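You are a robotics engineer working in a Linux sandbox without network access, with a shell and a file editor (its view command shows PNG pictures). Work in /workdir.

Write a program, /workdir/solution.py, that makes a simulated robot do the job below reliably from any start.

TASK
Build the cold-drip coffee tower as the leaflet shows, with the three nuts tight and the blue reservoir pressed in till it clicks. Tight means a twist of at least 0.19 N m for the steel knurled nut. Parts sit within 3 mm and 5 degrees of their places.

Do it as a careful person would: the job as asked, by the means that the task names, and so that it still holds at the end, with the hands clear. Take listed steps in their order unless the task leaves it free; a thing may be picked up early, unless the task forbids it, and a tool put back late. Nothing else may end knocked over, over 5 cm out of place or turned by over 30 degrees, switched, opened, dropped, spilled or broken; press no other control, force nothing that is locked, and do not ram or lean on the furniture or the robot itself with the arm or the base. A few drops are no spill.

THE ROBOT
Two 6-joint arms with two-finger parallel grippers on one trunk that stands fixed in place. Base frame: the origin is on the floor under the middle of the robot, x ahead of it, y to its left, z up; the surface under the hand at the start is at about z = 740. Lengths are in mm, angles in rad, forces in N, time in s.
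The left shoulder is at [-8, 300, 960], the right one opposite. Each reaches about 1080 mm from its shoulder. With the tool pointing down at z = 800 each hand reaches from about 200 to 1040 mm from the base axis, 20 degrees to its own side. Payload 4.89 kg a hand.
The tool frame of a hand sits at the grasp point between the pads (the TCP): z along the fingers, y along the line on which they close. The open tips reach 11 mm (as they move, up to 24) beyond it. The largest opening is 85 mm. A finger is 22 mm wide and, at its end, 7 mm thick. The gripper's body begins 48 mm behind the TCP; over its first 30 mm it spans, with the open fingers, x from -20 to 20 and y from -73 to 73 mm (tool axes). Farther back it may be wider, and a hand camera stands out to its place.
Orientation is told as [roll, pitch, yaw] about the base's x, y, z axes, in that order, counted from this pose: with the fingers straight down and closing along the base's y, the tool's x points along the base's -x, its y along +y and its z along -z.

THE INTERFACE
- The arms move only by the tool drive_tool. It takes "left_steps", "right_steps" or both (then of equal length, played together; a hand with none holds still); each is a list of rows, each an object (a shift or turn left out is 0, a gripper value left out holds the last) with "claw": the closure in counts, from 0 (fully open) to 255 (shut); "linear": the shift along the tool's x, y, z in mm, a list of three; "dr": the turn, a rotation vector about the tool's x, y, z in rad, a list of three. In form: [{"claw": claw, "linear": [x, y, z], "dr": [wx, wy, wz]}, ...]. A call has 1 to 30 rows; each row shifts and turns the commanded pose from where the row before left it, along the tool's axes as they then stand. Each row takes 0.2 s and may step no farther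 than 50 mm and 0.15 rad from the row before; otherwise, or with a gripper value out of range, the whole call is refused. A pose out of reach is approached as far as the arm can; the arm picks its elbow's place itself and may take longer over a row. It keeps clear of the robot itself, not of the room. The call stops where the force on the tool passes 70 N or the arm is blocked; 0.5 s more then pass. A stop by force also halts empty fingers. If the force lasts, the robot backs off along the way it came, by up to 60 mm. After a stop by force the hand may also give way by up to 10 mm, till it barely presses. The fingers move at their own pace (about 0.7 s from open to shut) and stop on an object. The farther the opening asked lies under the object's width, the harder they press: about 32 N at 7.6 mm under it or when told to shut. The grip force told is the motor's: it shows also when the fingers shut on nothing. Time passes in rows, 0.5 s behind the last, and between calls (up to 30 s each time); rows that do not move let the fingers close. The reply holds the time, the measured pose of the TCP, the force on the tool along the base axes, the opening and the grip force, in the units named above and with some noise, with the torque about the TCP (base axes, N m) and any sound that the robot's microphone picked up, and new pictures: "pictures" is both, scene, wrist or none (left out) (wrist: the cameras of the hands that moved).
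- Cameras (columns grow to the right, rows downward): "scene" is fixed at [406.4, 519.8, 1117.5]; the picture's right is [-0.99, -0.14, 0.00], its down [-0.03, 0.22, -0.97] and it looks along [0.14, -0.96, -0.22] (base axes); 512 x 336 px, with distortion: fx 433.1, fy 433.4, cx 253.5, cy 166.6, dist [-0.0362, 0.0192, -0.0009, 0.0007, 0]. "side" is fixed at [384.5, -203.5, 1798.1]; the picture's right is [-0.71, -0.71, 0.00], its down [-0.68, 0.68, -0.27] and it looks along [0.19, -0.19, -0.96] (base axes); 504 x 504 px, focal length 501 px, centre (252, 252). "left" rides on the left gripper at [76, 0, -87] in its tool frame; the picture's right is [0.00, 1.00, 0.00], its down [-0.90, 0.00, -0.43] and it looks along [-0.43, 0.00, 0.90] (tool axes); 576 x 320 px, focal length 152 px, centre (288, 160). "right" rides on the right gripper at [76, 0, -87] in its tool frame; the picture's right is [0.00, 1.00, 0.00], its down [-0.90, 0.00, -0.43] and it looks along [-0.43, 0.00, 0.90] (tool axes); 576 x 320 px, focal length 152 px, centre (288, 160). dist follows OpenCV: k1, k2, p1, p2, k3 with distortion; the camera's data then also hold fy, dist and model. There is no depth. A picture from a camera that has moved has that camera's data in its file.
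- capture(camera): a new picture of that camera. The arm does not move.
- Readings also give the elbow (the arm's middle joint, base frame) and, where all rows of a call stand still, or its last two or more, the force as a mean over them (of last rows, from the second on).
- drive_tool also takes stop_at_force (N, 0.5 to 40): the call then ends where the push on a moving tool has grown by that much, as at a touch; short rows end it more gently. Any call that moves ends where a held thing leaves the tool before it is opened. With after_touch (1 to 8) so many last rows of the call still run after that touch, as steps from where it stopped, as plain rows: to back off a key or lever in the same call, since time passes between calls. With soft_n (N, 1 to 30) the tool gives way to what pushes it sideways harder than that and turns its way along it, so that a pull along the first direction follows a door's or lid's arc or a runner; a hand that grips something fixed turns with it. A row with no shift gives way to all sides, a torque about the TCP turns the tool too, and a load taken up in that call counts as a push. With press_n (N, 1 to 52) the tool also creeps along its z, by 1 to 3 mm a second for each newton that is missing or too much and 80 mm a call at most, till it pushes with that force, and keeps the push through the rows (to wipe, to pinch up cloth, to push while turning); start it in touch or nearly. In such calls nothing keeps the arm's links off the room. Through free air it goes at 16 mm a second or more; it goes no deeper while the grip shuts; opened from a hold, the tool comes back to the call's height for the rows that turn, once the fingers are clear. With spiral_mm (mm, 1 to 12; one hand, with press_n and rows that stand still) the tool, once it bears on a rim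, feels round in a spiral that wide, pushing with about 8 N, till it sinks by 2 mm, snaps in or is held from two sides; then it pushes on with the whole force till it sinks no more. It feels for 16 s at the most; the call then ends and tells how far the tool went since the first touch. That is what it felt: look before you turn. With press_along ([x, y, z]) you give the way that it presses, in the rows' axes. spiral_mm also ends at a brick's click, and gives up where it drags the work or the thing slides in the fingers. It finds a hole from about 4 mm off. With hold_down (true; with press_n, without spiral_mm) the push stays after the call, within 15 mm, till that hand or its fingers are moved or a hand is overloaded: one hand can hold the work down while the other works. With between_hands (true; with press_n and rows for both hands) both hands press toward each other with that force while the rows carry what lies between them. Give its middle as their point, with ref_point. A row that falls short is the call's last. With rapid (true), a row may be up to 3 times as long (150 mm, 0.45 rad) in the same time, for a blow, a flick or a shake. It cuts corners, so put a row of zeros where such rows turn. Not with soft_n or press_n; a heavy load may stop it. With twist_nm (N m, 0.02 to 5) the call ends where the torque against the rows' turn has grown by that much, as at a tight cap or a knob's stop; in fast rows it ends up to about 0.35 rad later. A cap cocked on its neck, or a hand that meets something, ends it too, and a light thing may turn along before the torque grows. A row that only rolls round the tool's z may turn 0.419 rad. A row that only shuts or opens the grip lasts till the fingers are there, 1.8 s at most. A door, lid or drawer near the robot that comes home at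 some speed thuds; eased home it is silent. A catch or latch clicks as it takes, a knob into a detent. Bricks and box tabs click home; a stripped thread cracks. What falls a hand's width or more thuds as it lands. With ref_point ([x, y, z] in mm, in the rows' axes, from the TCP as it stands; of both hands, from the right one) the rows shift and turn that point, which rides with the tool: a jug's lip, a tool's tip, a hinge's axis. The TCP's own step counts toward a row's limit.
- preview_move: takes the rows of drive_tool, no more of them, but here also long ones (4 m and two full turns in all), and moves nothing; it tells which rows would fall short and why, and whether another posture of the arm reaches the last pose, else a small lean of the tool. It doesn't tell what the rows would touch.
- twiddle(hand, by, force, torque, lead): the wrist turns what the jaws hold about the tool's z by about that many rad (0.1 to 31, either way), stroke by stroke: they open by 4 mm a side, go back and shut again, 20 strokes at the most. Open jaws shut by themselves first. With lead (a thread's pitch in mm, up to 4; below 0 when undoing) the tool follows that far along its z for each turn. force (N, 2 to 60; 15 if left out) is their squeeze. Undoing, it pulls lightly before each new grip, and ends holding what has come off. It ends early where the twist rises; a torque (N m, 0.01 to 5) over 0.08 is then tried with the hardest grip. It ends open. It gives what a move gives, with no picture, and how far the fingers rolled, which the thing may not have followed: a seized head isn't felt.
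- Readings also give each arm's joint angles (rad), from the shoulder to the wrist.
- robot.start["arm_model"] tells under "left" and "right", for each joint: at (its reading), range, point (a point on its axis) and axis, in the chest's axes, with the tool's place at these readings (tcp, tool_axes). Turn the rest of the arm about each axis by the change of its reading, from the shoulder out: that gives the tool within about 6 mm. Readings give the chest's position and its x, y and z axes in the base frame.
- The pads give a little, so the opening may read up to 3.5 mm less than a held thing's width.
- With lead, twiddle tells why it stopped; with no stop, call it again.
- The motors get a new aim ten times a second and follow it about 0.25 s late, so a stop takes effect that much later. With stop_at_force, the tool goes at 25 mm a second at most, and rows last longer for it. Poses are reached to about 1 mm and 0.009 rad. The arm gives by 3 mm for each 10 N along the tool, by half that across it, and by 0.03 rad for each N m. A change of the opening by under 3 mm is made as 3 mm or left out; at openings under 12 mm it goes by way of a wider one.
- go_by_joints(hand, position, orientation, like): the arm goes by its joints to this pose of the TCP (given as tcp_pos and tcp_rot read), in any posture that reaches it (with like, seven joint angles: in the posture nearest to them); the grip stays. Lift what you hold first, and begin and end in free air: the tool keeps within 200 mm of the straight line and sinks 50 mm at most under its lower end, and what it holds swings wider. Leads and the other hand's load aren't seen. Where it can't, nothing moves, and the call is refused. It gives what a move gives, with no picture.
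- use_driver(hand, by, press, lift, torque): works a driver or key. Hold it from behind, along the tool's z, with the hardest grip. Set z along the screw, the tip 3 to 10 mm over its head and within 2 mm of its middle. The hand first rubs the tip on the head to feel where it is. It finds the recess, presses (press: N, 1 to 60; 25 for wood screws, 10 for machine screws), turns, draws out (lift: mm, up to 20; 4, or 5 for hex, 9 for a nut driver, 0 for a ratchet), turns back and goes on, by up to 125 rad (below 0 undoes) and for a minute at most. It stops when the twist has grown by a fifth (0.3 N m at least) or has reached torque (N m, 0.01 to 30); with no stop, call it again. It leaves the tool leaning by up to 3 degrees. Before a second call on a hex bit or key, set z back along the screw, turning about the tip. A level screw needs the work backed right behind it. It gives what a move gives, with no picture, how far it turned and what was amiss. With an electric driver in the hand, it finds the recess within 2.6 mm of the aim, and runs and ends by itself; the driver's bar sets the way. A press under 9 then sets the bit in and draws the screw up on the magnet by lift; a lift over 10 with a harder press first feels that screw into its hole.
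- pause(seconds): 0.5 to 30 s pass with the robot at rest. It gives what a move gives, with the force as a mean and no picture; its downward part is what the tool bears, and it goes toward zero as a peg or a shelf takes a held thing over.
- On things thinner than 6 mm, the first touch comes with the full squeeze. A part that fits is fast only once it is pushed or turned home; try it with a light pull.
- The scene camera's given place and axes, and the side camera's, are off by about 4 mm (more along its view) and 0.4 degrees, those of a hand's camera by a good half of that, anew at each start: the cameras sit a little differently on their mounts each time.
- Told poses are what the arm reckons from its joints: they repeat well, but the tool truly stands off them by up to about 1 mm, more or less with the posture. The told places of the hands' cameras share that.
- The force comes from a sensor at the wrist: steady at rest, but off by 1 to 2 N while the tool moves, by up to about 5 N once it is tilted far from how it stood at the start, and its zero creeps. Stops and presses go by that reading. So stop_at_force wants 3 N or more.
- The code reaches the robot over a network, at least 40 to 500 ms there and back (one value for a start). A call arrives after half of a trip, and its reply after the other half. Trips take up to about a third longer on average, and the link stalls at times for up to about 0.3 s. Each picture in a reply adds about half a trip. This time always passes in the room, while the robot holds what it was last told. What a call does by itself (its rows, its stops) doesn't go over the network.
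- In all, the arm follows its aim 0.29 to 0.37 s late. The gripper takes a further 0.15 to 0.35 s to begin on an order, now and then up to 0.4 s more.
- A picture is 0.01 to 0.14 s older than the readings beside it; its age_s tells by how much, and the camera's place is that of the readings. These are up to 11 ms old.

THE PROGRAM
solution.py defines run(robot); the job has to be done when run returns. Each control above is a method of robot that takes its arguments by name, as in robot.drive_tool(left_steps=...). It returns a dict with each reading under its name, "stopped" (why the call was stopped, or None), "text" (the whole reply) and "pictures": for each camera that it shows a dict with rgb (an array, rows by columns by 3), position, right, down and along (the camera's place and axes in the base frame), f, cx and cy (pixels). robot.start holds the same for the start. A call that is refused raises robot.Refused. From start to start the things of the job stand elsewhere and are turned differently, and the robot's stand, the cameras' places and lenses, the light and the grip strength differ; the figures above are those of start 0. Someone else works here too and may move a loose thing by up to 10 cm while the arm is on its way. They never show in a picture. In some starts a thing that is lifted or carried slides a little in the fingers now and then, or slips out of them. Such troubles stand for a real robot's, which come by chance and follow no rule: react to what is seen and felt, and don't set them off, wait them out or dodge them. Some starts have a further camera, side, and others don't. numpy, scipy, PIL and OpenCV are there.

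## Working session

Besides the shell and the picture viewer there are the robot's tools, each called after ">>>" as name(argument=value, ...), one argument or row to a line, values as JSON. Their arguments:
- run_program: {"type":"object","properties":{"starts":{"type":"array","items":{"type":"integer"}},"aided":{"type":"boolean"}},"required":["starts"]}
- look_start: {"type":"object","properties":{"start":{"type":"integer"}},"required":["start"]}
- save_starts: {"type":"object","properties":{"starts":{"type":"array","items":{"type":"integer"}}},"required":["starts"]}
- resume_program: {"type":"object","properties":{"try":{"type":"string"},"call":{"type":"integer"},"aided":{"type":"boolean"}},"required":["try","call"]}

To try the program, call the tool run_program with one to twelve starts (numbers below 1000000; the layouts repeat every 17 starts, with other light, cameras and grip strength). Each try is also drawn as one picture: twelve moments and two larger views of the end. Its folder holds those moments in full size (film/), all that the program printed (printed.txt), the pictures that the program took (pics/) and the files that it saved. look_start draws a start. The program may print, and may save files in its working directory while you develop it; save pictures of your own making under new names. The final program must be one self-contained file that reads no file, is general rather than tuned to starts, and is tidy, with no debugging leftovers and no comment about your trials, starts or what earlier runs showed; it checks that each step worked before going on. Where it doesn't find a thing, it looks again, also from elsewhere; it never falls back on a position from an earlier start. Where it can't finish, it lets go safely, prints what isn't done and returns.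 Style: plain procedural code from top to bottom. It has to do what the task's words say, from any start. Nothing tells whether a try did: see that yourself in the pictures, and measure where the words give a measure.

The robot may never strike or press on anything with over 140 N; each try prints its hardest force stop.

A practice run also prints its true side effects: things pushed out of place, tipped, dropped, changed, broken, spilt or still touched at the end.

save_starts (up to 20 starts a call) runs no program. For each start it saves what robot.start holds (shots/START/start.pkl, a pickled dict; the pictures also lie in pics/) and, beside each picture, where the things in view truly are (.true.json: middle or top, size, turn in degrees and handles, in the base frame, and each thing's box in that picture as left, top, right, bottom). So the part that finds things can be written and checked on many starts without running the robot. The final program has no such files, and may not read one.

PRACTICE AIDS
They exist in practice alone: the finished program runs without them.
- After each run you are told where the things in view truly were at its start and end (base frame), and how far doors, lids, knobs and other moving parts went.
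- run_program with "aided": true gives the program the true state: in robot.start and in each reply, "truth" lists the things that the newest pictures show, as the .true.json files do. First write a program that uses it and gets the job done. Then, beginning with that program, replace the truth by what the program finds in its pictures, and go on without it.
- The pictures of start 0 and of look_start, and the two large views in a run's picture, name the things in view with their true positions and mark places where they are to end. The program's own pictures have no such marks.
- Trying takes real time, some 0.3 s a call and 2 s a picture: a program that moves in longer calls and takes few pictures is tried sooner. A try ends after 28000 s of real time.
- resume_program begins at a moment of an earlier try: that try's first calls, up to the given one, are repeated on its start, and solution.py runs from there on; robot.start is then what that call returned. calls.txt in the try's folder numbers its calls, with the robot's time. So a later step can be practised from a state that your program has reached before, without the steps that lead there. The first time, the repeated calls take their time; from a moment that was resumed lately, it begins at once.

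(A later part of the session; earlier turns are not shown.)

```bash
cd /workdir && cat src/00_head.py src/05_parts.py src/10_arm.py
```

```text
"""Builds the cold-drip coffee tower with the right arm, guided by its wrist camera and force sensor."""
import cv2
import numpy as np
from scipy.ndimage import gaussian_filter, map_coordinates, maximum_filter
from scipy.optimize import least_squares
from scipy.sparse.csgraph import dijkstra
from scipy.spatial import ConvexHull
from scipy.spatial.transform import Rotation

UP = np.array([0.0, 0.0, 1.0])
TABLE = 740.0
POINTING_DOWN = np.diag([-1.0, 1.0, -1.0])


class Trouble(Exception):
    """A step did not work out."""


# ---------------------------------------------------------------- frames

def frame(position=(0, 0, 0), axes=None):
    result = np.eye(4)
    result[:3, 3] = position
    if axes is not None:
        result[:3, :3] = axes
    return result


def turn(vector):
    return Rotation.from_rotvec(vector).as_matrix()


def turn_vector(axes):
    return Rotation.from_matrix(axes).as_rotvec()


def unit(vector):
    return vector / np.maximum(np.linalg.norm(vector, axis=-1, keepdims=True), 1e-9)


def carry(pose, points):
    """Takes points from a pose's own frame to the outer frame."""
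    return np.asarray(points, float) @ pose[:3, :3].T + pose[:3, 3]


def shifted(pose, shift):
    return frame(pose[:3, 3] + shift, pose[:3, :3])


def spun(pose, degrees):
    """The pose turned about its own z."""
    return pose @ frame(axes=turn(np.radians(degrees) * UP))


def tool_axes(yaw, lean):
    """Fingers down and turned by yaw; a positive lean (degrees) lowers the camera's side."""
    return turn(np.radians(yaw) * UP) @ turn([0, -np.radians(lean), 0]) @ POINTING_DOWN


def axes_along(axis):
    """The least turn that takes z to this axis."""
    cross = np.cross(UP, unit(axis))
    if np.linalg.norm(cross) < 1e-6:
        return np.eye(3) if axis[2] > 0 else np.diag([1.0, -1.0, -1.0])
    return turn(unit(cross) * np.arctan2(np.linalg.norm(cross), unit(axis)[2]))


def between(start, end, share):
    return frame(start[:3, 3] + share * (end[:3, 3] - start[:3, 3]),
                 start[:3, :3] @ turn(share * turn_vector(start[:3, :3].T @ end[:3, :3])))


def apart(one, other):
    """Distance in mm and angle in rad between two poses."""
    return np.linalg.norm(one[:3, 3] - other[:3, 3]), np.linalg.norm(turn_vector(one[:3, :3].T @ other[:3, :3]))


def line(start, end, step=12.0, angle=0.08):
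    """Poses along the straight way from start to end, without the start."""
    distance, rotation = apart(start, end)
    count = int(np.ceil(max(distance / step, rotation / angle, 1e-6)))
    return [between(start, end, (k + 1) / count) for k in range(count)]


# ---------------------------------------------------------------- the kit

# Turned parts, the right way up: their steps (radius, from, to) and the mouths of their bores (radius, height).
STEPS = {
    "carafe": [(28, 0, 72)],
    "sleeve": [(8, 0, 84)],
    "cylinder": [(11.5, 0, 14), (25, 14, 62)],
    "filter": [(20.3, 0, 6), (2.7, 6, 25), (5.8, 25, 35)],
    "spreader": [(20, 0, 6), (26, 6, 18)],
    "nut": [(8, 0, 9), (12.2, 9, 19)],
    "dripper": [(3, 0, 9), (11.5, 9, 22), (17, 22, 42)],
    "reservoir": [(8, 0, 12), (28, 12, 78)],
    "cover": [(22, 0, 6), (29, 6, 12), (8, 12, 28)]}
MOUTHS = {"carafe": [(25, 72)], "sleeve": [(5.2, 0), (5.2, 84)], "cylinder": [(22, 62)], "spreader": [(21, 18)],
          "nut": [(4.1, 0), (4.1, 19)], "dripper": [(8.8, 42)], "reservoir": [(25, 78)]}
ROD_CIRCLE, ROD_TOP, BASE_TOP = 56.1, 226.0, 20.5
ARMS = [spun(frame(), angle) @ frame([ROD_CIRCLE, 0, 0]) for angle in (0, 120, 240)]
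BAR_HOLES = [frame([x, 0, 0]) for x in (-85, 0, 85)]
RACK_PEGS = [frame([x, y, 0]) for x in (-47, 0, 47) for y in (-27.5, 27.5)]


def block(pose, half_sizes):
    return {"round": False, "pose": pose, "half": np.array(half_sizes, float)}


def drum(pose, radius, low, high):
    return {"round": True, "pose": pose @ frame([0, 0, (low + high) / 2]),
            "half": np.array([radius, radius, (high - low) / 2])}


SOLIDS = {kind: [drum(frame(), *step) for step in steps] for kind, steps in STEPS.items()}
SOLIDS["plate"] = [drum(frame(), 31, 0, 12)] + [drum(arm, 13.3, 0, 12) for arm in ARMS] \
    + [block(arm @ frame([-16, 0, 6]), (16, 13.3, 6)) for arm in ARMS]
SOLIDS["tower"] = [drum(frame(), 74.5, 0, BASE_TOP)] + [drum(arm, 4, BASE_TOP, ROD_TOP) for arm in ARMS]
SOLIDS["bar"] = [block(frame([0, 0, 13]), (112.5, 24, 13))]
SOLIDS["rack"] = [block(frame([0, 0, 6]), (62.3, 42.3, 6))]
HOLES = {kind: [(frame([0, 0, height]), radius) for radius, height in MOUTHS.get(kind, [])] for kind in SOLIDS}
HOLES["plate"] = [(shifted(place, height * UP), radius) for height in (0, 12)
                  for place, radius in [(frame(), 12.7)] + [(arm, 4.9) for arm in ARMS]]
HOLES["tower"] = [(frame(BASE_TOP * UP), 29.7)]
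HOLES["bar"] = [(shifted(hole, 26 * UP), radius) for hole, radius in zip(BAR_HOLES, (12.5, 8.8, 12.5))]


def solids_at(kind, pose):
    return [dict(solid, pose=pose @ solid["pose"]) for solid in SOLIDS[kind]]


def distance_to(solid, points):
    local = np.abs((points - solid["pose"][:3, 3]) @ solid["pose"][:3, :3])
    if solid["round"]:
        over = np.stack([np.hypot(local[..., 0], local[..., 1]), local[..., 2]], -1) - solid["half"][1:]
    else:
        over = local - solid["half"]
    return np.linalg.norm(np.maximum(over, 0), axis=-1) + np.minimum(over.max(-1), 0)


def first_hit(solid, eye, points, grown=0.0):
    """At which share of the way from the eye to each point the solid begins; infinite where it is missed."""
    axes, half = solid["pose"][:3, :3], solid["half"] + grown
    start, way = (eye - solid["pose"][:3, 3]) @ axes, (points - eye) @ axes + 1e-9
    near, far = (-np.sign(way) * half - start) / way, (np.sign(way) * half - start) / way
    if solid["round"]:
        square = (way[..., :2] ** 2).sum(-1)
        middle = -(way[..., :2] @ start[:2]) / square
        spread = middle ** 2 - (start[:2] @ start[:2] - half[0] ** 2) / square
        spread = np.where(spread > 0, np.sqrt(np.abs(spread)), -1.0)
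        near[..., :2], far[..., :2] = (middle - spread)[..., None], (middle + spread)[..., None]
    near, far = near.max(-1), far.min(-1)
    return np.where((near < far) & (far > 0), near, np.inf)


def ring(radius, spacing=3.0):
    """Unit vectors round a circle of this radius."""
    angles = np.linspace(0, 2 * np.pi, int(np.clip(2 * np.pi * radius / spacing, 12, 72)), endpoint=False)
    return np.c_[np.cos(angles), np.sin(angles), 0 * angles]


def creases(kind):
    """Points on the sharp edges of a kind of thing, each with the edge's direction and the way out of the thing."""
    rows = []
    for solid in SOLIDS[kind]:
        length, width, height = solid["half"]
        if solid["round"]:
            out = ring(length)
            rim = out * length
        else:
            sides = [([x, sign * width, 0], [0, sign, 0]) for sign in (-1, 1) for x in np.arange(2 - length, length, 4)] \
                + [([sign * length, y, 0], [sign, 0, 0]) for sign in (-1, 1) for y in np.arange(2 - width, width, 4)]
            rim, out = np.array(sides, float).transpose(1, 0, 2)
        for sign in (-1, 1):
            beside = carry(solid["pose"], rim + 0.5 * out + sign * (height - 0.5) * UP)
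            bare = np.min([distance_to(other, beside) for other in SOLIDS[kind]], 0) > 0.1
            ways = out @ solid["pose"][:3, :3].T
            rows.append(np.stack([carry(solid["pose"], rim + sign * height * UP), np.cross(UP, ways), ways], 1)[bare])
    for place, radius in HOLES[kind]:
        out = ring(radius, 2.0)
        rows.append(np.stack([place[:3, 3] + radius * out, np.cross(UP, out), -out], 1))
    return np.concatenate(rows)


CREASES = {kind: creases(kind) for kind in SOLIDS}


def outline(kind, pose, eye):
    """The edge points of a thing that face the eye, with their directions and ways out."""
    rows, local_eye = [CREASES[kind]], carry(np.linalg.inv(pose), eye)
    for solid in SOLIDS[kind]:
        radius, _, height = solid["half"]
        toward = (local_eye - solid["pose"][:3, 3]) * [1, 1, 0]
        share = radius / max(np.linalg.norm(toward), 1e-6)
        if solid["round"] and share < 0.9 and kind != "plate":
            levels = np.linspace(1.5 - height, height - 1.5, int(min(2 * height / 3 + 1, 36)))[:, None]
            for sign in (-1, 1):
                out = share * unit(toward) + sign * np.sqrt(1 - share ** 2) * np.cross(UP, unit(toward))
                points = solid["pose"][:3, 3] + radius * out + levels * UP
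                rows.append(np.stack([points, 0 * points + UP, 0 * points + out], 1))
    rows = np.concatenate(rows)
    seen = np.min([first_hit(solid, local_eye, rows[:, 0], -0.25) for solid in SOLIDS[kind]], 0) >= 1
    rows = rows[seen] @ pose[:3, :3].T
    return rows[:, 0] + pose[:3, 3], rows[:, 1], rows[:, 2]


# ---------------------------------------------------------------- the arm's shape and reach

SHOULDER = np.array([60.0, -420.0, 960.0])
UPPER_ARM, FOREARM, WRIST_SIDE, WRIST_LINK, HAND = 425.0, 392.0, 134.0, 100.0, 242.0
JOINT_LOW = np.array([-2.6, -1.5, 0.3, -1.05, 0.25, -2.98])
JOINT_HIGH = np.array([1.5, 1.85, 2.72, 4.6, 2.89, 2.98])


def joints_for(poses):
    """The right arm's six joint angles for each tool pose; NaN where it is out of reach."""
    poses = np.reshape(poses, (-1, 4, 4))
    x, z = poses[:, :3, 0], poses[:, :3, 2]
    wrist = poses[:, :3, 3] - HAND * z - SHOULDER
    with np.errstate(invalid="ignore"):
        pan = np.arctan2(wrist[:, 1], wrist[:, 0]) - np.arcsin(WRIST_SIDE / np.hypot(wrist[:, 0], wrist[:, 1]))
        out = np.stack([np.cos(pan), np.sin(pan), 0 * pan], 1)
        side = np.cross(UP, out)
        link = unit(np.cross(z, side))
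        end = wrist - WRIST_LINK * link
        reach, height = (end * out).sum(1), end[:, 2]
        elbow = np.arccos((reach ** 2 + height ** 2 - UPPER_ARM ** 2 - FOREARM ** 2) / (2 * UPPER_ARM * FOREARM))
        lift = np.arctan2(reach, height) - np.arctan2(FOREARM * np.sin(elbow), UPPER_ARM + FOREARM * np.cos(elbow))
        pitch = lift + elbow - np.arctan2(-link[:, 2], (link * out).sum(1))
        swing = np.arccos((z * side).sum(1))
        roll = np.arctan2((x * np.cross(link, z)).sum(1), -(x * link).sum(1))
        joints = np.stack([pan, lift, elbow, pitch, swing, roll], 1)
        good = ((joints >= JOINT_LOW) & (joints <= JOINT_HIGH)).all(1) & ((wrist * out).sum(1) > 90) & (reach > 60)
    joints[~good] = np.nan
    return joints


def arm_points(joints):
    """Elbow, forearm's end, the wrist's two bends, the arm's sideways axis and the tool poses for rows of angles."""
    pan, lift, elbow, pitch, swing, roll = np.reshape(joints, (-1, 6)).T[:, :, None]
    out = np.concatenate([np.cos(pan), np.sin(pan), 0 * pan], 1)
    side = np.cross(UP, out)
    bend = SHOULDER + 7 * side + UPPER_ARM * (np.sin(lift) * out + np.cos(lift) * UP)
    end = bend + FOREARM * (np.sin(lift + elbow) * out + np.cos(lift + elbow) * UP)
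    link = np.cos(lift + elbow - pitch) * out - np.sin(lift + elbow - pitch) * UP
    knuckle = end + (WRIST_SIDE - 7) * side
    wrist = knuckle + WRIST_LINK * link
    z = np.sin(swing) * np.cross(side, link) + np.cos(swing) * side
    x = -np.cos(roll) * link + np.sin(roll) * np.cross(link, z)
    poses = np.tile(np.eye(4), (len(x), 1, 1))
    poses[:, :3] = np.stack([x, np.cross(z, x), z, wrist + HAND * z], 2)
    return bend, end, knuckle, wrist, side, poses


def arm_balls(joints):
    """Balls (x, y, z, radius) that cover the arm's links with a margin."""
    bend, end, knuckle, wrist, side, poses = arm_points(joints)
    link, z = unit(wrist - knuckle), poses[:, :3, 2]
    rods = [(bend, bend + 140 * side, 72, 3), (bend, end, 52, 12), (end - 20 * side, knuckle, 52, 6),
            (knuckle - 10 * link, wrist + 10 * link, 52, 5), (wrist - 20 * z, wrist + 60 * z, 48, 4)]
    balls = [np.c_[a + share * (b - a), np.full(len(a), radius)]
             for a, b, radius, count in rods for share in np.linspace(0, 1, count)]
    return np.stack(balls, 1)


def finger_tip(opening):
    """How far the finger tips reach beyond the TCP."""
    return np.sqrt(57.15 ** 2 - (opening / 2 - 5.5) ** 2) - 32.9


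def box_balls(low, high, radius, step):
    """Balls along the faces of a box, inside it."""
    ticks = [np.linspace(a + radius, b - radius, int(np.ceil(max(b - a - 2 * radius, 0) / step)) + 1)
             for a, b in zip(low, high)]
    grid = np.stack(np.meshgrid(*ticks, indexing="ij"), -1).reshape(-1, 3)
    grid = grid[((grid == grid.min(0)) | (grid == grid.max(0))).any(1)]
    return np.c_[grid, np.full(len(grid), radius)]


def link_balls(start, end, half_width):
    """Balls for a flat finger link that runs between two (y, z) points."""
    count = int(np.hypot(*np.subtract(end, start)) / 6) + 2
    return np.array([[x, y, z, 7.0] for y, z in np.linspace(start, end, count) for x in (6 - half_width, half_width - 6)])


def hand_balls(opening):
    """Balls that cover the gripper and its camera, in the tool frame."""
    pad, tip = opening / 2, finger_tip(opening)
    crank = 0.8 * (1 - opening / 85) - 0.12
    knuckle, heel = (pad + 7.7, tip - 47), (pad + 28, tip - 53)
    crank_end = (31 + 32 * np.cos(crank), -86 + 32 * np.sin(crank))
    finger = np.concatenate([
        box_balls((-11, pad, tip - 37.5), (11, pad + 7.4, tip), 1.0, 5.5),
        box_balls((-8, pad + 7.5, tip - 44), (8, pad + 13.5, tip - 4.5), 3.0, 6),
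        link_balls(knuckle, heel, 14), link_balls(heel, crank_end, 14), link_balls(crank_end, (31, -86), 8),
        link_balls(knuckle, (13.2, -80), 17), link_balls((13.2, -72), (13.2, -80), 20),
        link_balls((0, -56), (15, -56), 12), link_balls((15, -56), (36, -85), 12)])
    camera = box_balls((-15, -15, -15), (15, 15, 15), 4.0, 8)
    camera[:, :3] = camera[:, :3] @ turn([0, -0.444, 0]).T + [82.5, 0, -101]
    ring = [[31 * np.cos(a), 31 * np.sin(a), z, 9.0] for a in np.linspace(0, 2 * np.pi, 20, False) for z in (-110, -122)]
    trunk = [[0, 0, z, 41.0] for z in (-142, -155, -170)]
    stalk = [[x, 0, -147 + 0.47 * x, 8.0] for x in (42, 50, 58, 66)]
    return np.concatenate([finger, finger * [1, -1, 1, 1], camera, ring, trunk, stalk,
                           box_balls((-55, -18, -126), (-29, 18, -86), 3.0, 7)])


def clearance(poses, balls, solids, enough=25.0):
    """For each tool pose, the least room between the solids and the arm with these balls on its tool."""
    poses = np.reshape(poses, (-1, 4, 4))
    joints = joints_for(poses)
    good = ~np.isnan(joints[:, 0])
    result = np.full(len(poses), -99.0)
    if not good.any():
        return result
    poses, arm = poses[good], arm_balls(joints[good])
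    hand = balls[:, :3] @ poses[:, :3, :3].transpose(0, 2, 1) + poses[:, None, :3, 3]
    middle = (balls[:, :3].min(0) + balls[:, :3].max(0)) / 2
    size = (np.linalg.norm(balls[:, :3] - middle, axis=1) + balls[:, 3]).max()
    middles = poses[:, :3, :3] @ middle + poses[:, :3, 3]
    room = np.full(len(poses), enough)
    for solid in solids:
        room = np.minimum(room, (distance_to(solid, arm[..., :3]) - arm[..., 3]).min(1))
        near = (distance_to(solid, middles) - size < room) & (room > -15)
        if near.any():
            room[near] = np.minimum(room[near], (distance_to(solid, hand[near]) - balls[:, 3]).min(1))
    result[good] = room
    return result
```

```bash
cd /workdir && cat src/20_move.py src/25_route.py src/30_see.py
```

```text
# ---------------------------------------------------------------- moving

def tool_pose(reply, hand="right"):
    return frame(reply[hand + "_tcp_pos"],
                 Rotation.from_euler("xyz", reply[hand + "_tcp_rot"]).as_matrix() @ POINTING_DOWN)


def here(job):
    return tool_pose(job["reply"])


def force(job):
    return np.array(job["reply"].get("right_mean force", job["reply"]["right_force"]), float)


def gap(job):
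    return job["reply"]["right_finger_gap"]


def claw_for(opening):
    return int(np.clip(round(255 * (1 - opening / 85)), 0, 255))


def rows_through(start, poses):
    rows = []
    for pose in poses:
        step = np.linalg.inv(start) @ pose
        rows.append({"linear": step[:3, 3].tolist(), "dr": turn_vector(step[:3, :3]).tolist()})
        start = pose
    return rows


def drive(job, rows, **options):
    """Plays rows on the right arm, in as many calls as they need, and tells why they were stopped, if they were."""
    for first in range(0, len(rows), 30):
        last = first + 30 >= len(rows)
        chosen = {name: value for name, value in options.items() if last or name != "pictures"}
        job["reply"] = job["robot"].drive_tool(right_steps=rows[first:first + 30], **chosen)
        if job["reply"]["stopped"]:
            break
    return job["reply"]["stopped"]


def follow(job, poses, rest=0, **options):
    """Goes through the poses in free air."""
    stopped = drive(job, rows_through(here(job), poses) + [{}] * rest, **options)
    if stopped:
        raise Trouble(stopped)


def move(job, goal, step=45.0, rest=0, **options):
    follow(job, line(here(job), goal, step, 0.14), rest, **options)


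def settle(job, goal, within=0.4):
    """Corrects what is left over between the measured pose and the goal."""
    for _ in range(3):
        distance, angle = apart(here(job), goal)
        if distance < within and angle < within / 80:
            break
        move(job, goal, 10, rest=1)


def set_opening(job, opening):
    drive(job, [{"claw": claw_for(opening)}])


def joint_line(start, end):
    """Poses, a row apart, along which all joints turn evenly from start to end."""
    first, last = joints_for([start, end])
    if np.isnan(first + last).any():
        return None
    fine = arm_points(np.linspace(first, last, 21))[-1]
    steps = np.array([apart(a, b) for a, b in zip(fine, fine[1:])])
    count = int(np.ceil(20 * max((steps / [42, 0.135]).max(), 1e-6)))
    return list(arm_points(np.linspace(first, last, count + 1))[-1][1:-1]) + [end]


def passes(poses, balls, solids, room):
    return poses is not None and clearance(poses[::3], balls, solids, room + 1).min() >= room \
        and clearance(poses, balls, solids, room + 1).min() >= room


def finely(start, poses):
    """The same way with poses close enough together for a check of clearance."""
    return [between(a, b, share) for a, b in zip([start] + poses, poses) for share in (1 / 3, 2 / 3, 1)]


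def find_route(start, goal, balls, solids, room=12.0):
    """The shortest clear way over a net of stopovers; its links are checked only when they are wanted."""
    end_rooms = np.minimum(clearance([start, goal], balls, solids, room) - 0.5, room)
    stops = [shifted(end, height * UP - back * end[:3, 2]) for end in (start, goal)
             for height, back in ((30, 0), (70, 0), (0, 50), (130, 0), (70, 70), (220, 0), (320, 0))]
    random = np.random.default_rng(0)
    for count in (12, 60, 200):
        for _ in range(count):
            middle = between(start, goal, random.uniform(0, 1))
            axes = middle[:3, :3] @ turn(random.normal(0, 0.35, 3))
            stops.append(frame(middle[:3, 3] + random.normal([0, 40, 130], 80),
                               axes if random.uniform() < 0.6 else tool_axes(random.uniform(-120, 120), 0)))
        nodes = [start, goal] + [pose for pose, free in zip(stops, clearance(stops, balls, solids)) if free > room + 2]
        angles, places = joints_for(nodes), np.array(nodes)[:, :3, 3]
        if np.isnan(angles).any():
            return None
        cost = np.linalg.norm(places[:, None] - places, axis=2) + 150 * np.abs(angles[:, None] - angles).max(2) + 30
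        links = {}
        for _ in range(3 * count + 40):
            before = dijkstra(cost, indices=0, return_predecessors=True)[1]
            if before[1] < 0:
                break
            chain = [1]
            while chain[0] != 0:
                chain.insert(0, before[chain[0]])
            for a, b in zip(chain, chain[1:]):
                if (a, b) not in links:
                    way = joint_line(nodes[a], nodes[b])
                    fine = finely(nodes[a], way)
                    wanted = np.full(len(fine), room)
                    for end in {a, b} & {0, 1}:
                        away = np.array([np.dot(apart(pose, nodes[end]), [1, 100]) for pose in fine])
                        wanted = np.minimum(wanted, end_rooms[end] + 0.15 * np.maximum(away - 10, 0))
                    if (clearance(fine, balls, solids, room + 1) < wanted).any():
                        cost[a, b] = cost[b, a] = 0
                        break
                    links[a, b] = way
            else:
                return [links[link] for link in zip(chain, chain[1:])]
    return None


def travel(job, goal, rest=0, **options):
    """Goes to the goal round everything that is known to stand in the way."""
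    legs = find_route(here(job), goal, carried_balls(job), solids_of(job))
    if legs is None:
        raise Trouble("no clear way")
    poses = [pose for leg in legs for pose in leg + leg[-1:]]
    follow(job, poses[:-1], rest, **options)


# ---------------------------------------------------------------- pictures

CAMERA = frame([75.75, 0, -87.1], np.array([[0, -0.9029, -0.4298], [1, 0, 0], [0, -0.4298, 0.9029]]))
# Edges of one open finger in the tool frame; they show how the camera really sits on its mount.
FINGER_EDGES = np.array([
    [-10.98, 42.63, 5.12, -10.99, 42.6, -23.32], [7.56, 42.63, 10.5, -2.41, 42.55, 10.51],
    [9.55, 14.59, -48.52, 9.45, 9.29, -48.47], [13.56, 30.9, -47.43, 13.54, 21.9, -57.98],
    [17.61, 30.31, -66.42, 16.98, 39.16, -56.14], [-11.13, 61.29, -42.07, -13.68, 61.04, -56.12],
    [11.62, 70.99, -64.24, 11.81, 73.43, -43.65], [7.02, 66.78, -33.76, 6.81, 62.68, -32.06],
    [7.02, 55.71, -21.23, 6.78, 55.9, -12.2]]).reshape(-1, 2, 3)


def project(view, points):
    """Columns and rows of points in a view; points behind the camera land far outside."""
    local = (points - view["pose"][:3, 3]) @ view["pose"][:3, :3]
    return np.where(local[..., 2:] > 5, view["f"] * local[..., :2] / np.maximum(local[..., 2:], 5), 1e4) + view["middle"]


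def sample(image, pixels, how=cv2.INTER_LINEAR):
    """The image at these (column, row) places; zero outside."""
    flat = pixels.reshape(-1, 2).astype(np.float32)
    padded = np.resize(flat, ((len(flat) // 256 + 1) * 256, 2)).reshape(-1, 256, 2)
    values = cv2.remap(image, padded, None, how).reshape((-1,) + image.shape[2:])
    return values[:len(flat)].reshape(pixels.shape[:-1] + image.shape[2:])


def lens_of(picture):
    return {"f": picture["f"], "middle": np.array([picture["cx"], picture["cy"]]) - 0.5}


def find_mount(pictures):
    """The camera's true pose on the tool, from where the open fingers show in its pictures."""
    grey = gaussian_filter(np.mean([picture["rgb"].mean(2) for picture in pictures], 0), 0.7)
    ends = np.concatenate([FINGER_EDGES, (FINGER_EDGES * [1, -1, 1])[:, ::-1]])
    points = ends[:, :1] + np.linspace(0, 1, 7)[:, None] * (ends[:, 1:] - ends[:, :1])

    def mount(error):
        return frame(CAMERA[:3, 3] + error[:3], CAMERA[:3, :3] @ turn(error[3:6] / 1000))

    def expected(error):
        pixels = project(dict(lens_of(pictures[0]), pose=mount(error)), points)
        return pixels, unit(pixels[:, -1:] - pixels[:, :1])[..., ::-1] * [-1, 1]

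    def misfit(error, found):
        pixels, normals = expected(error)
        return np.r_[(((found - pixels) * normals).sum(-1) - error[6]).ravel() / 0.25, error / [2, 2, 2, 3, 3, 3, 0.3]]

    error = np.zeros(7)
    for reach in (12, 4, 2):
        pixels, normals = expected(error)
        offsets = np.arange(-reach, reach + 0.01, 0.1)
        across = pixels[:, :, None] + normals[:, :, None] * offsets[:, None]
        rise = np.gradient(map_coordinates(grey, [across[..., 1], across[..., 0]], mode="nearest"), axis=-1)
        found = pixels + normals * offsets[rise.argmax(-1)][..., None]
        error = least_squares(misfit, error, loss="soft_l1", args=(found,)).x
    return mount(error)


def make_view(picture, mount, opening):
    """A picture with the camera's true pose and a mask of what the gripper leaves open."""
    told = frame(picture["position"], np.stack([picture["right"], picture["down"], picture["along"]], 1))
    view = dict(lens_of(picture), pose=mount, rgb=cv2.GaussianBlur(picture["rgb"].astype(np.float32), (0, 0), 0.6))
    view["open"] = np.zeros(picture["rgb"].shape[:2], np.uint8)
    view["open"][3:-3, 3:-3] = 1
    balls = hand_balls(opening)
    depths = (balls[:, :3] - mount[:3, 3]) @ mount[:3, 2]
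    for pixel, radius, depth in zip(project(view, balls[:, :3]), balls[:, 3], depths):
        if depth > radius + 12:
            size = view["f"] * (radius + 3) / depth
            cv2.circle(view["open"], tuple(np.round(pixel).astype(int).tolist()), int(size + 1), 0, -1)
    view["free"] = view["open"]
    view["pose"] = told @ np.linalg.inv(CAMERA) @ mount
    return view


def in_sight(view, points, screens):
    """Which points the view shows, past the gripper and these solids."""
    shown = sample(view["open"], project(view, points), cv2.INTER_NEAREST) > 0
    if shown.any():
        eye, middle = view["pose"][:3, 3], points[shown].mean(0)
        size = np.linalg.norm(points[shown] - middle, axis=1).max()
        for solid in screens:
            toward = solid["pose"][:3, 3] - eye
            foot = np.clip(toward @ (middle - eye) / np.sum((middle - eye) ** 2), 0, 1) * (middle - eye)
            if np.linalg.norm(toward - foot) < size + np.linalg.norm(solid["half"]):
                shown &= first_hit(solid, eye, points, -0.3) >= 1
    return shown


def edges_across(view, pixels, normals, reach):
    """Offsets (in pixels) and strengths of the edges met along the normals; a change of hue outweighs a shadow."""
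    offsets = np.arange(-reach - 1, reach + 1.01, 0.5)
    colours = sample(view["rgb"], pixels[:, None] + offsets[:, None] * normals[:, None], cv2.INTER_CUBIC)
    change, level = colours[:, 2:] - colours[:, :-2], colours[:, 1:-1] + 4
    brighter = (change * unit(level)).sum(-1)
    size = np.sqrt(np.maximum(16 * (change ** 2).sum(-1) - 15 * brighter ** 2, 0))
    before, peak, after = size[:, :-2], size[:, 1:-1], size[:, 2:]
    found = (peak > before) & (peak >= after)
    nudge = np.where(found, 0.25 * (before - after) / np.minimum(before + after - 2 * peak, -1e-6), 0)
    contrast = peak / (np.linalg.norm(level[:, 1:-1], axis=-1) + 40)
    return offsets[2:-2] + nudge, found * contrast ** 2 / (contrast ** 2 + 0.07 ** 2)


def border_across(view, material, pixels, normals, reach):
    """Where, along outward normals, a material ends, judged by how much of it lies on them."""
    across = pixels[:, None] + np.arange(0.5 - reach, reach)[:, None] * normals[:, None]
    free = sample(view["free"], across, cv2.INTER_NEAREST)
    filled = np.minimum(1.5 * sample(view["shows"][material], across), 1)
    return ((filled - 0.5) * free).sum(1, keepdims=True), free.mean(1, keepdims=True) ** 4


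def on_silhouette(kind, pose, eye, points, ways):
    """For edge points, the points just beside them as the eye sees it, and whether those are off the thing."""
    beside = points + 3.0 * unit(ways - unit(points - eye) * (ways * unit(points - eye)).sum(1, keepdims=True))
    return beside, np.isinf(np.min([first_hit(solid, eye, beside, 1.5) for solid in solids_at(kind, pose)], 0))


def evidence_for(views, kind, pose, screens, reach, material):
    """For the thing's edge points in all views: the edges found near them and how a shift or turn would move them."""
    rows = []
    for view in views:
        eye = view["pose"][:3, 3]
        points, directions, ways = outline(kind, pose, eye)
        shown = in_sight(view, points, screens)
        if material:
            shown &= on_silhouette(kind, pose, eye, points, ways)[1]
        if shown.sum() >= 8:
            points = points[shown]
            pixels = project(view, points)
            normals = unit(project(view, points + 0.1 * directions[shown]) - pixels)[:, ::-1] * [-1, 1]
            pull = np.einsum("nij,nj->ni", project(view, points[:, None] + 0.1 * np.eye(3)) - pixels[:, None], normals) / 0.1
            sign = np.where((pull * ways[shown]).sum(1, keepdims=True) < 0, -1, 1)
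            normals, pull = sign * normals, sign * pull
            found = border_across(view, material, pixels, normals, reach) if material \
                else edges_across(view, pixels, normals, reach)
            rows.append(found + (np.c_[pull, np.cross(points - middle_of(kind, pose), pull)],))
    return [np.concatenate(column) for column in zip(*rows)]


def fit(views, kind, pose, freedom, screens=(), reaches=(5, 3, 2), material=None):
    """Moves a thing till its edges lie on those in the pictures, and tells how well they do, from 0 to 1.

    Each row of freedom is a shift and a turn by which the thing may well be off. With a material, its patches
    are matched instead, which is rougher but works from farther off."""
    score, total = 0.0, np.zeros(len(freedom))
    for reach in reaches:
        evidence = evidence_for(views, kind, pose, screens, reach, material)
        if not evidence:
            return pose, 0.0
        offsets, strengths, pulls = evidence
        pulls, step = pulls @ freedom.T, np.zeros(len(freedom))
        for width in [reach] if material else np.geomspace(reach / 2, max(reach / 5, 0.5), 6):
            weights = strengths * np.exp(-0.5 * ((offsets - (pulls @ step)[:, None]) / width) ** 2)
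            weights /= weights.sum(1, keepdims=True) + 0.3
            trust = (4.0 if material else 0.25) / width ** 2
            step = np.linalg.solve(trust * pulls.T * weights.sum(1) @ pulls + np.eye(len(step)),
                                   trust * pulls.T @ (weights * offsets).sum(1) - total)
        total += step
        motion, middle = step @ freedom, middle_of(kind, pose)
        pose = frame(middle + motion[:3], turn(motion[3:])) @ shifted(pose, -middle)
        score = (strengths * np.exp(-0.5 * ((offsets - (pulls @ step)[:, None]) / 0.6) ** 2)).max(1).mean()
    return pose, score


SLIDING = np.diag([5.0, 5, 0, 0, 0, 0.1])[[0, 1, 5]]
TUMBLING = np.diag([5.0, 5, 5, 0.15, 0.15, 0.15])
```

```bash
cd /workdir && cat src/35_find.py
```

```text
# ---------------------------------------------------------------- finding things

# Brightness, redness and yellowness against the mat, as logarithms: their means, then the triangle of their spreads.
MATERIALS = {
    "mat": [-0.05, 0.0, 0.0, 0.19, -0.016, 0.010, -0.012, 0.004, 0.012],
    "pine": [0.0, 0.075, 0.042, 0.14, -0.018, 0.013, -0.013, 0.006, 0.011],
    "wall": [-0.31, 0.051, -0.012, 0.19, -0.007, 0.016, -0.011, 0.018, 0.019],
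    "walnut": [-0.87, 0.242, 0.127, 0.20, -0.046, 0.043, -0.059, 0.031, 0.037],
    "sheen": [-0.50, 0.135, 0.005, 0.13, -0.028, 0.022, -0.024, 0.014, 0.016],
    "oak": [-0.65, 0.208, 0.310, 0.22, -0.014, 0.017, -0.035, 0.026, 0.032],
    "copper": [-1.15, 0.581, 0.637, 0.30, -0.100, 0.047, -0.207, 0.074, 0.083],
    "brass": [-1.00, 0.262, 1.005, 0.32, -0.065, 0.031, -0.271, 0.078, 0.195],
    "black": [-1.30, 0.020, -0.062, 0.28, -0.026, 0.026, -0.028, 0.021, 0.037],
    "blue": [-0.70, -0.290, -0.380, 0.17, 0.040, 0.060, 0.040, 0.040, 0.035],
    "glass": [-0.27, -0.069, -0.074, 0.13, 0.002, 0.027, 0.010, 0.020, 0.021],
    "white": [0.06, -0.027, -0.068, 0.19, -0.015, 0.010, -0.012, 0.004, 0.013],
    "steel": [-0.35, 0.005, -0.057, 0.28, -0.034, 0.022, -0.045, 0.017, 0.023]}
MADE_OF = {"tower": "walnut", "bar": "oak", "rack": "oak", "reservoir": "blue", "spreader": "black", "dripper": "brass",
           "sleeve": "copper", "plate": "walnut", "cover": "walnut", "carafe": "glass", "cylinder": "glass",
           "filter": "white", "nut": "steel"}
FURNITURE = ("tower", "bar", "rack")
CELL, LEVELS = 4.0, 28
# The bench round the tower's fixed base: its front edge, the leaflet's foot, the wall and the next kit's near corner.
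BENCH_FRONT, LEAFLET_FOOT, WALL, NEIGHBOUR = -350.0, 256.0, -400.0, (-85.0, 118.0)


def floor_grid(low, high, step):
    x, y = np.meshgrid(np.arange(low[0], high[0], step), np.arange(low[1], high[1], step), indexing="ij")
    return np.stack([x, y, 0 * x + TABLE], -1)


def mat_colour(views, low, high):
    points = floor_grid(low, high, 8).reshape(-1, 3)
    return np.median(np.concatenate([sample(view["rgb"], project(view, points))[in_sight(view, points, [])]
                                     for view in views]), 0)


def on_bench(tower, points):
    """Which points on the table are within this kit's part of the bench."""
    x, y, _ = np.moveaxis(points - tower[:3, 3], -1, 0)
    return (x > BENCH_FRONT) & (x < LEAFLET_FOOT) & (y > WALL) & (y < np.where(x < NEIGHBOUR[0], 220, NEIGHBOUR[1]))


def tell_materials(view, mat, tower=None):
    """Adds to the view how likely each pixel is to show each material; pale ones are told only against the bench."""
    red, green, blue = np.log((view["rgb"] + 4) / (mat + 4)).transpose(2, 0, 1)
    tint = np.stack([(red + green + blue) / 3, red - green, green - blue], -1)
    odds = {}
    for name, numbers in MATERIALS.items():
        spread = np.zeros((3, 3), np.float32)
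        spread[np.tril_indices(3)] = numbers[3:]
        off = (tint - np.float32(numbers[:3])) @ np.linalg.inv(spread).T
        odds[name] = (1 + (off ** 2).sum(-1) / 5) ** -4 / np.linalg.det(spread)
    total = sum(odds.values()) + 1.5 * odds["mat"] + 0.05
    view["shows"] = {name: odds[name] / total for name in set(MADE_OF.values())}
    view["shows"]["steel"] += view["shows"]["white"]
    view["shows"]["walnut"] += odds["sheen"] / total
    if tower is not None:
        pixels = np.stack(np.meshgrid(np.arange(tint.shape[1]), np.arange(tint.shape[0])), -1)
        rays = np.dstack([(pixels - view["middle"]) / view["f"], np.ones(tint.shape[:2])]) @ view["pose"][:3, :3].T
        eye = view["pose"][:3, 3]
        bench = on_bench(tower, eye + rays * (TABLE - eye[2]) / np.minimum(rays[..., 2:], -1e-3))
        for name in ("steel", "white", "glass"):
            view["shows"][name] *= bench


def body_points(kind):
    """Points spread through a kind of thing and through a skin of air round it."""
    corners = CREASES[kind][:, 0]
    points = np.random.default_rng(0).uniform(corners.min(0) - 10, corners.max(0) + 10, (40000, 3))
    points = points[points[:, 2] < (30 if kind == "tower" else 100)]
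    depth = np.min([distance_to(solid, points) for solid in SOLIDS[kind]], 0)
    return points[depth < -1.5][:110], points[(depth > 4) & (depth < 9)][:110]


BODIES = {kind: body_points(kind) for kind in SOLIDS}


def lowest(kind, pose):
    return carry(pose, CREASES[kind][:, 0])[:, 2].min()


def resting_tilts(kind):
    """The tilts at which a kind of thing can rest on a flat top."""
    if kind not in STEPS:
        return [0.0]
    profile = np.array([[side * radius, z] for radius, *ends in STEPS[kind] for z in ends for side in (-1, 1)], float)
    faces = ConvexHull(profile).equations
    tilts = np.unique(np.round(np.arccos(-faces[:, 1]), 3))
    return tilts[:2] if kind == "sleeve" else tilts


def resting_poses(kind):
    """The ways that a kind of thing can rest, with its middle over the origin."""
    period = 1 if kind in STEPS else 180 if kind in ("bar", "rack") else 120
    for tilt in list(resting_tilts(kind)) + ([1.05, 2.05] if kind in ("reservoir", "cylinder", "carafe") else []):
        for yaw in range(0, 360, 20) if np.sin(tilt) > 0.01 else range(0, period, 10):
            pose = spun(frame(), yaw) @ frame(axes=turn([0, tilt, 0]))
            middle = middle_of(kind, pose)
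            yield shifted(pose, [-middle[0], -middle[1], -lowest(kind, pose)])


def perches(kind):
    """Heights over the table at which its lowest point may be: on the table, on a plate or the rack, in or on the bar."""
    if kind in FURNITURE:
        return [0]
    return {"reservoir": [0, 12, 14, 26], "dripper": [0, 4, 12, 26]}.get(kind, [0, 12, 26])


def material_volume(views, material, floor):
    """For each cell over the floor grid, how much the views that show it agree on this material."""
    cells = (floor[None] + CELL * (np.arange(LEVELS) + 0.5)[:, None, None, None] * UP).astype(np.float32)
    votes, voters = 0, 0
    for view in views:
        if "cells" not in view:
            view["cells"] = project(view, cells).astype(np.float32).reshape(-1, floor.shape[1], 2)
        free = view["free"].astype(np.float32)
        votes = votes + cv2.remap(view["shows"][material] * free, view["cells"], None, cv2.INTER_LINEAR)
        voters = voters + cv2.remap(free, view["cells"], None, cv2.INTER_LINEAR)
    return (votes / np.maximum(voters, 2)).reshape(cells.shape[:3])


def guesses(kind, volume, floor, allowed, count):
    """The resting poses that best fill the volume with the thing and leave its skin of air empty."""
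    margin, (rows, columns) = 36, allowed.shape
    padded = np.pad(volume, ((0, 12), (margin, margin), (margin, margin)))
    found = []
    for pose in resting_poses(kind):
        for perch in {height // 12 * 12 for height in perches(kind)}:
            fill = np.zeros(allowed.shape, np.float32)
            for points, weight in zip(BODIES[kind], (1.0, -0.8)):
                points = carry(pose, points) + perch * UP
                cells = np.floor(points[points[:, 2] > 0] / CELL + [0.5, 0.5, 0]).astype(int) + [margin, margin, 0]
                fill += weight / len(cells) * sum(padded[z, x:x + rows, y:y + columns] for x, y, z in cells)
            for _ in range(count + 1):
                x, y = np.unravel_index(np.argmax(fill * allowed), fill.shape)
                guess = shifted(pose, floor[x, y] + perch * UP)
                found.append((fill[x, y] + likeliness(kind, guess), guess))
                fill[max(x - 6, 0):x + 7, max(y - 6, 0):y + 7] = 0
    spots = []
    for fill, pose in sorted(found, key=lambda guess: -guess[0]):
        middle = middle_of(kind, pose)
        spot = next((spot for spot in spots if np.linalg.norm((spot["middle"] - middle)[:2]) < 24), None)
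        if spot is None and len(spots) < count + 2 and (len(spots) < count or fill > 0.4 * spots[count - 1]["fill"]):
            spots.append({"middle": middle, "fill": fill, "poses": [pose]})
        elif spot and fill > 0.75 * spot["fill"] and len(spot["poses"]) < (24 if count == 1 and spot is spots[0] else 8):
            spot["poses"].append(pose)
    return [pose for spot in spots for pose in spot["poses"]]


def middle_of(kind, pose):
    return carry(pose, BODIES[kind][0].mean(0) * UP)


def likeliness(kind, pose):
    """What speaks for a pose beforehand: things mostly stand the right way up, and seldom on their heads."""
    return 0.1 if pose[2, 2] > 0.999 else -0.1 if pose[2, 2] < -0.9 and kind in STEPS else 0.0


def differs(kind, one, other):
    """How far, in mm, a thing has to move between two poses, leaving out turns that make no difference."""
    if kind in STEPS:
        ends = np.outer([0, STEPS[kind][-1][2]], UP)
        rim = STEPS[kind][-1][0] * np.linalg.norm(one[:3, 2] - other[:3, 2])
        return max(np.linalg.norm(carry(one, ends) - carry(other, ends), axis=1).max(), rim)
    corners = CREASES[kind][::7, 0]
    turns = (0, 180) if kind in ("bar", "rack") else (0, 120, 240)
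    return min(np.linalg.norm(carry(one, corners) - carry(spun(other, angle), corners), axis=1).max() for angle in turns)


def colour_match(views, kind, pose, screens):
    """How much more the thing's material shows inside its outline than just outside it."""
    inside, outside = [[0]], [[0]]
    for view in views:
        eye, shows = view["pose"][:3, 3], view["shows"][MADE_OF[kind]]
        points, _, ways = outline(kind, pose, eye)
        beside, off = on_silhouette(kind, pose, eye, points, ways)
        for values, spots in ((inside, carry(pose, BODIES[kind][0])), (outside, beside[off])):
            values.append(sample(shows, project(view, spots[in_sight(view, spots, screens)])))
    inside, outside = np.concatenate(inside), np.concatenate(outside)
    return inside.sum() / (len(inside) + 10) - outside.mean()


def at_rest(kind, pose):
    """The pose set exactly on the face and the perch that it nearly rests on; None if it is propped up."""
    tilt = np.arccos(np.clip(pose[2, 2], -1, 1))
    nearest = min(resting_tilts(kind), key=lambda resting: abs(resting - tilt))
    middle = middle_of(kind, pose)
    change = turn((nearest - tilt) * unit(np.cross(UP, pose[:3, 2])))
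    level = frame(middle + change @ (pose[:3, 3] - middle), change @ pose[:3, :3])
    drop = min((lowest(kind, level) - TABLE - perch for perch in perches(kind)), key=abs)
    return shifted(level, -drop * UP) if abs(nearest - tilt) < 0.1 and abs(drop) < 3.5 else None


def best_views(views, kind, pose):
    body = carry(pose, BODIES[kind][0])
    worth = [in_sight(view, body, []).mean() / np.linalg.norm(view["pose"][:3, 3] - body[0]) for view in views]
    return [views[index] for index in np.argsort(worth)[:-7:-1]]


def locate(views, kind, guess, screens):
    """Fits a thing near the guess, at rest if that will do; gives its pose and how well it matches the pictures."""
    views, rest, fits = best_views(views, kind, guess), at_rest(kind, guess), []
    if rest is not None:
        fits.append(fit(views, kind, rest, SLIDING, screens))
    if kind not in FURNITURE:
        pose, score = fit(views, kind, guess, TUMBLING, screens)
        rest = at_rest(kind, pose)
        if rest is None:
            fits.append((pose, score - 0.03 - 0.05 * max(TABLE - 2 - lowest(kind, pose), 0)))
        elif not fits or differs(kind, rest, fits[0][0]) > 1.5:
            fits.append(fit(views, kind, rest, SLIDING, screens, (3, 2)))
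    rated = [(pose, score + 0.5 * (colour_match(views, kind, pose, screens) + likeliness(kind, pose))) for pose, score in fits]
    return max(rated, key=lambda result: result[1])


def sharpened(views, kind, rough_poses, screens):
    """The guesses after a rough fit by material, without doubles."""
    poses = []
    for pose in rough_poses:
        standing = kind not in STEPS or abs(pose[2, 2]) > 0.999
        if MADE_OF[kind] not in ("steel", "white", "glass") or not standing:
            pose = fit(best_views(views, kind, pose)[:4], kind, pose, SLIDING if standing else TUMBLING, screens,
                       (9, 9, 6, 4), MADE_OF[kind])[0]
        if all(differs(kind, pose, other) > 5 for other in poses):
            poses.append(pose)
    return poses


def overlap(kind, pose, solids):
    """The share of a thing that would lie inside these solids."""
    body = carry(pose, BODIES[kind][0])
    return np.mean(np.min([distance_to(solid, body) for solid in solids] + [np.ones(len(body))], 0) < 0)


def blot_out(views, solids):
    """Marks the pixels that these solids cover as explained."""
    for view in views:
        for solid in solids:
            section = ring(12) if solid["round"] else np.array([[1, 1, 0], [1, -1, 0], [-1, -1, 0], [-1, 1, 0]])
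            corners = np.concatenate([section - UP, section + UP]) * (solid["half"] + 1.5)
            pixels = project(view, carry(solid["pose"], corners))
            if pixels.max() < 5000:
                cv2.fillConvexPoly(view["free"], cv2.convexHull(np.round(pixels).astype(np.int32)), 0)


def search(views, wanted, floor, allowed, known):
    """Finds the wanted kinds, one thing after the other, where nothing that is known explains the pictures."""
    views = [dict(view, free=view["open"].copy()) for view in views]
    screens, found = list(known), []
    blot_out(views, screens)
    for kind in (kind for kind in MADE_OF if kind in wanted):
        count = wanted.count(kind)
        material = MADE_OF[kind]
        volume = material_volume(views, material, floor)
        poses = sharpened(views, kind, guesses(kind, volume, floor, allowed, count), screens)
        fits = [locate(views, kind, pose, screens) for pose in poses]
        for pose, score in sorted(fits, key=lambda result: -result[1]):
            if count and score > LEAST_MATCH and overlap(kind, pose, screens) < 0.05:
                found.append({"kind": kind, "pose": pose, "score": score, "all": fits})
                screens += solids_at(kind, pose)
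                blot_out(views, solids_at(kind, pose))
                count -= 1
    return found


LEAST_MATCH = 0.0
KIT = ["reservoir", "spreader", "dripper", "bar", "rack", "cover", "carafe", "cylinder", "filter"] \
    + 6 * ["sleeve"] + 2 * ["plate"] + 3 * ["nut"]
```

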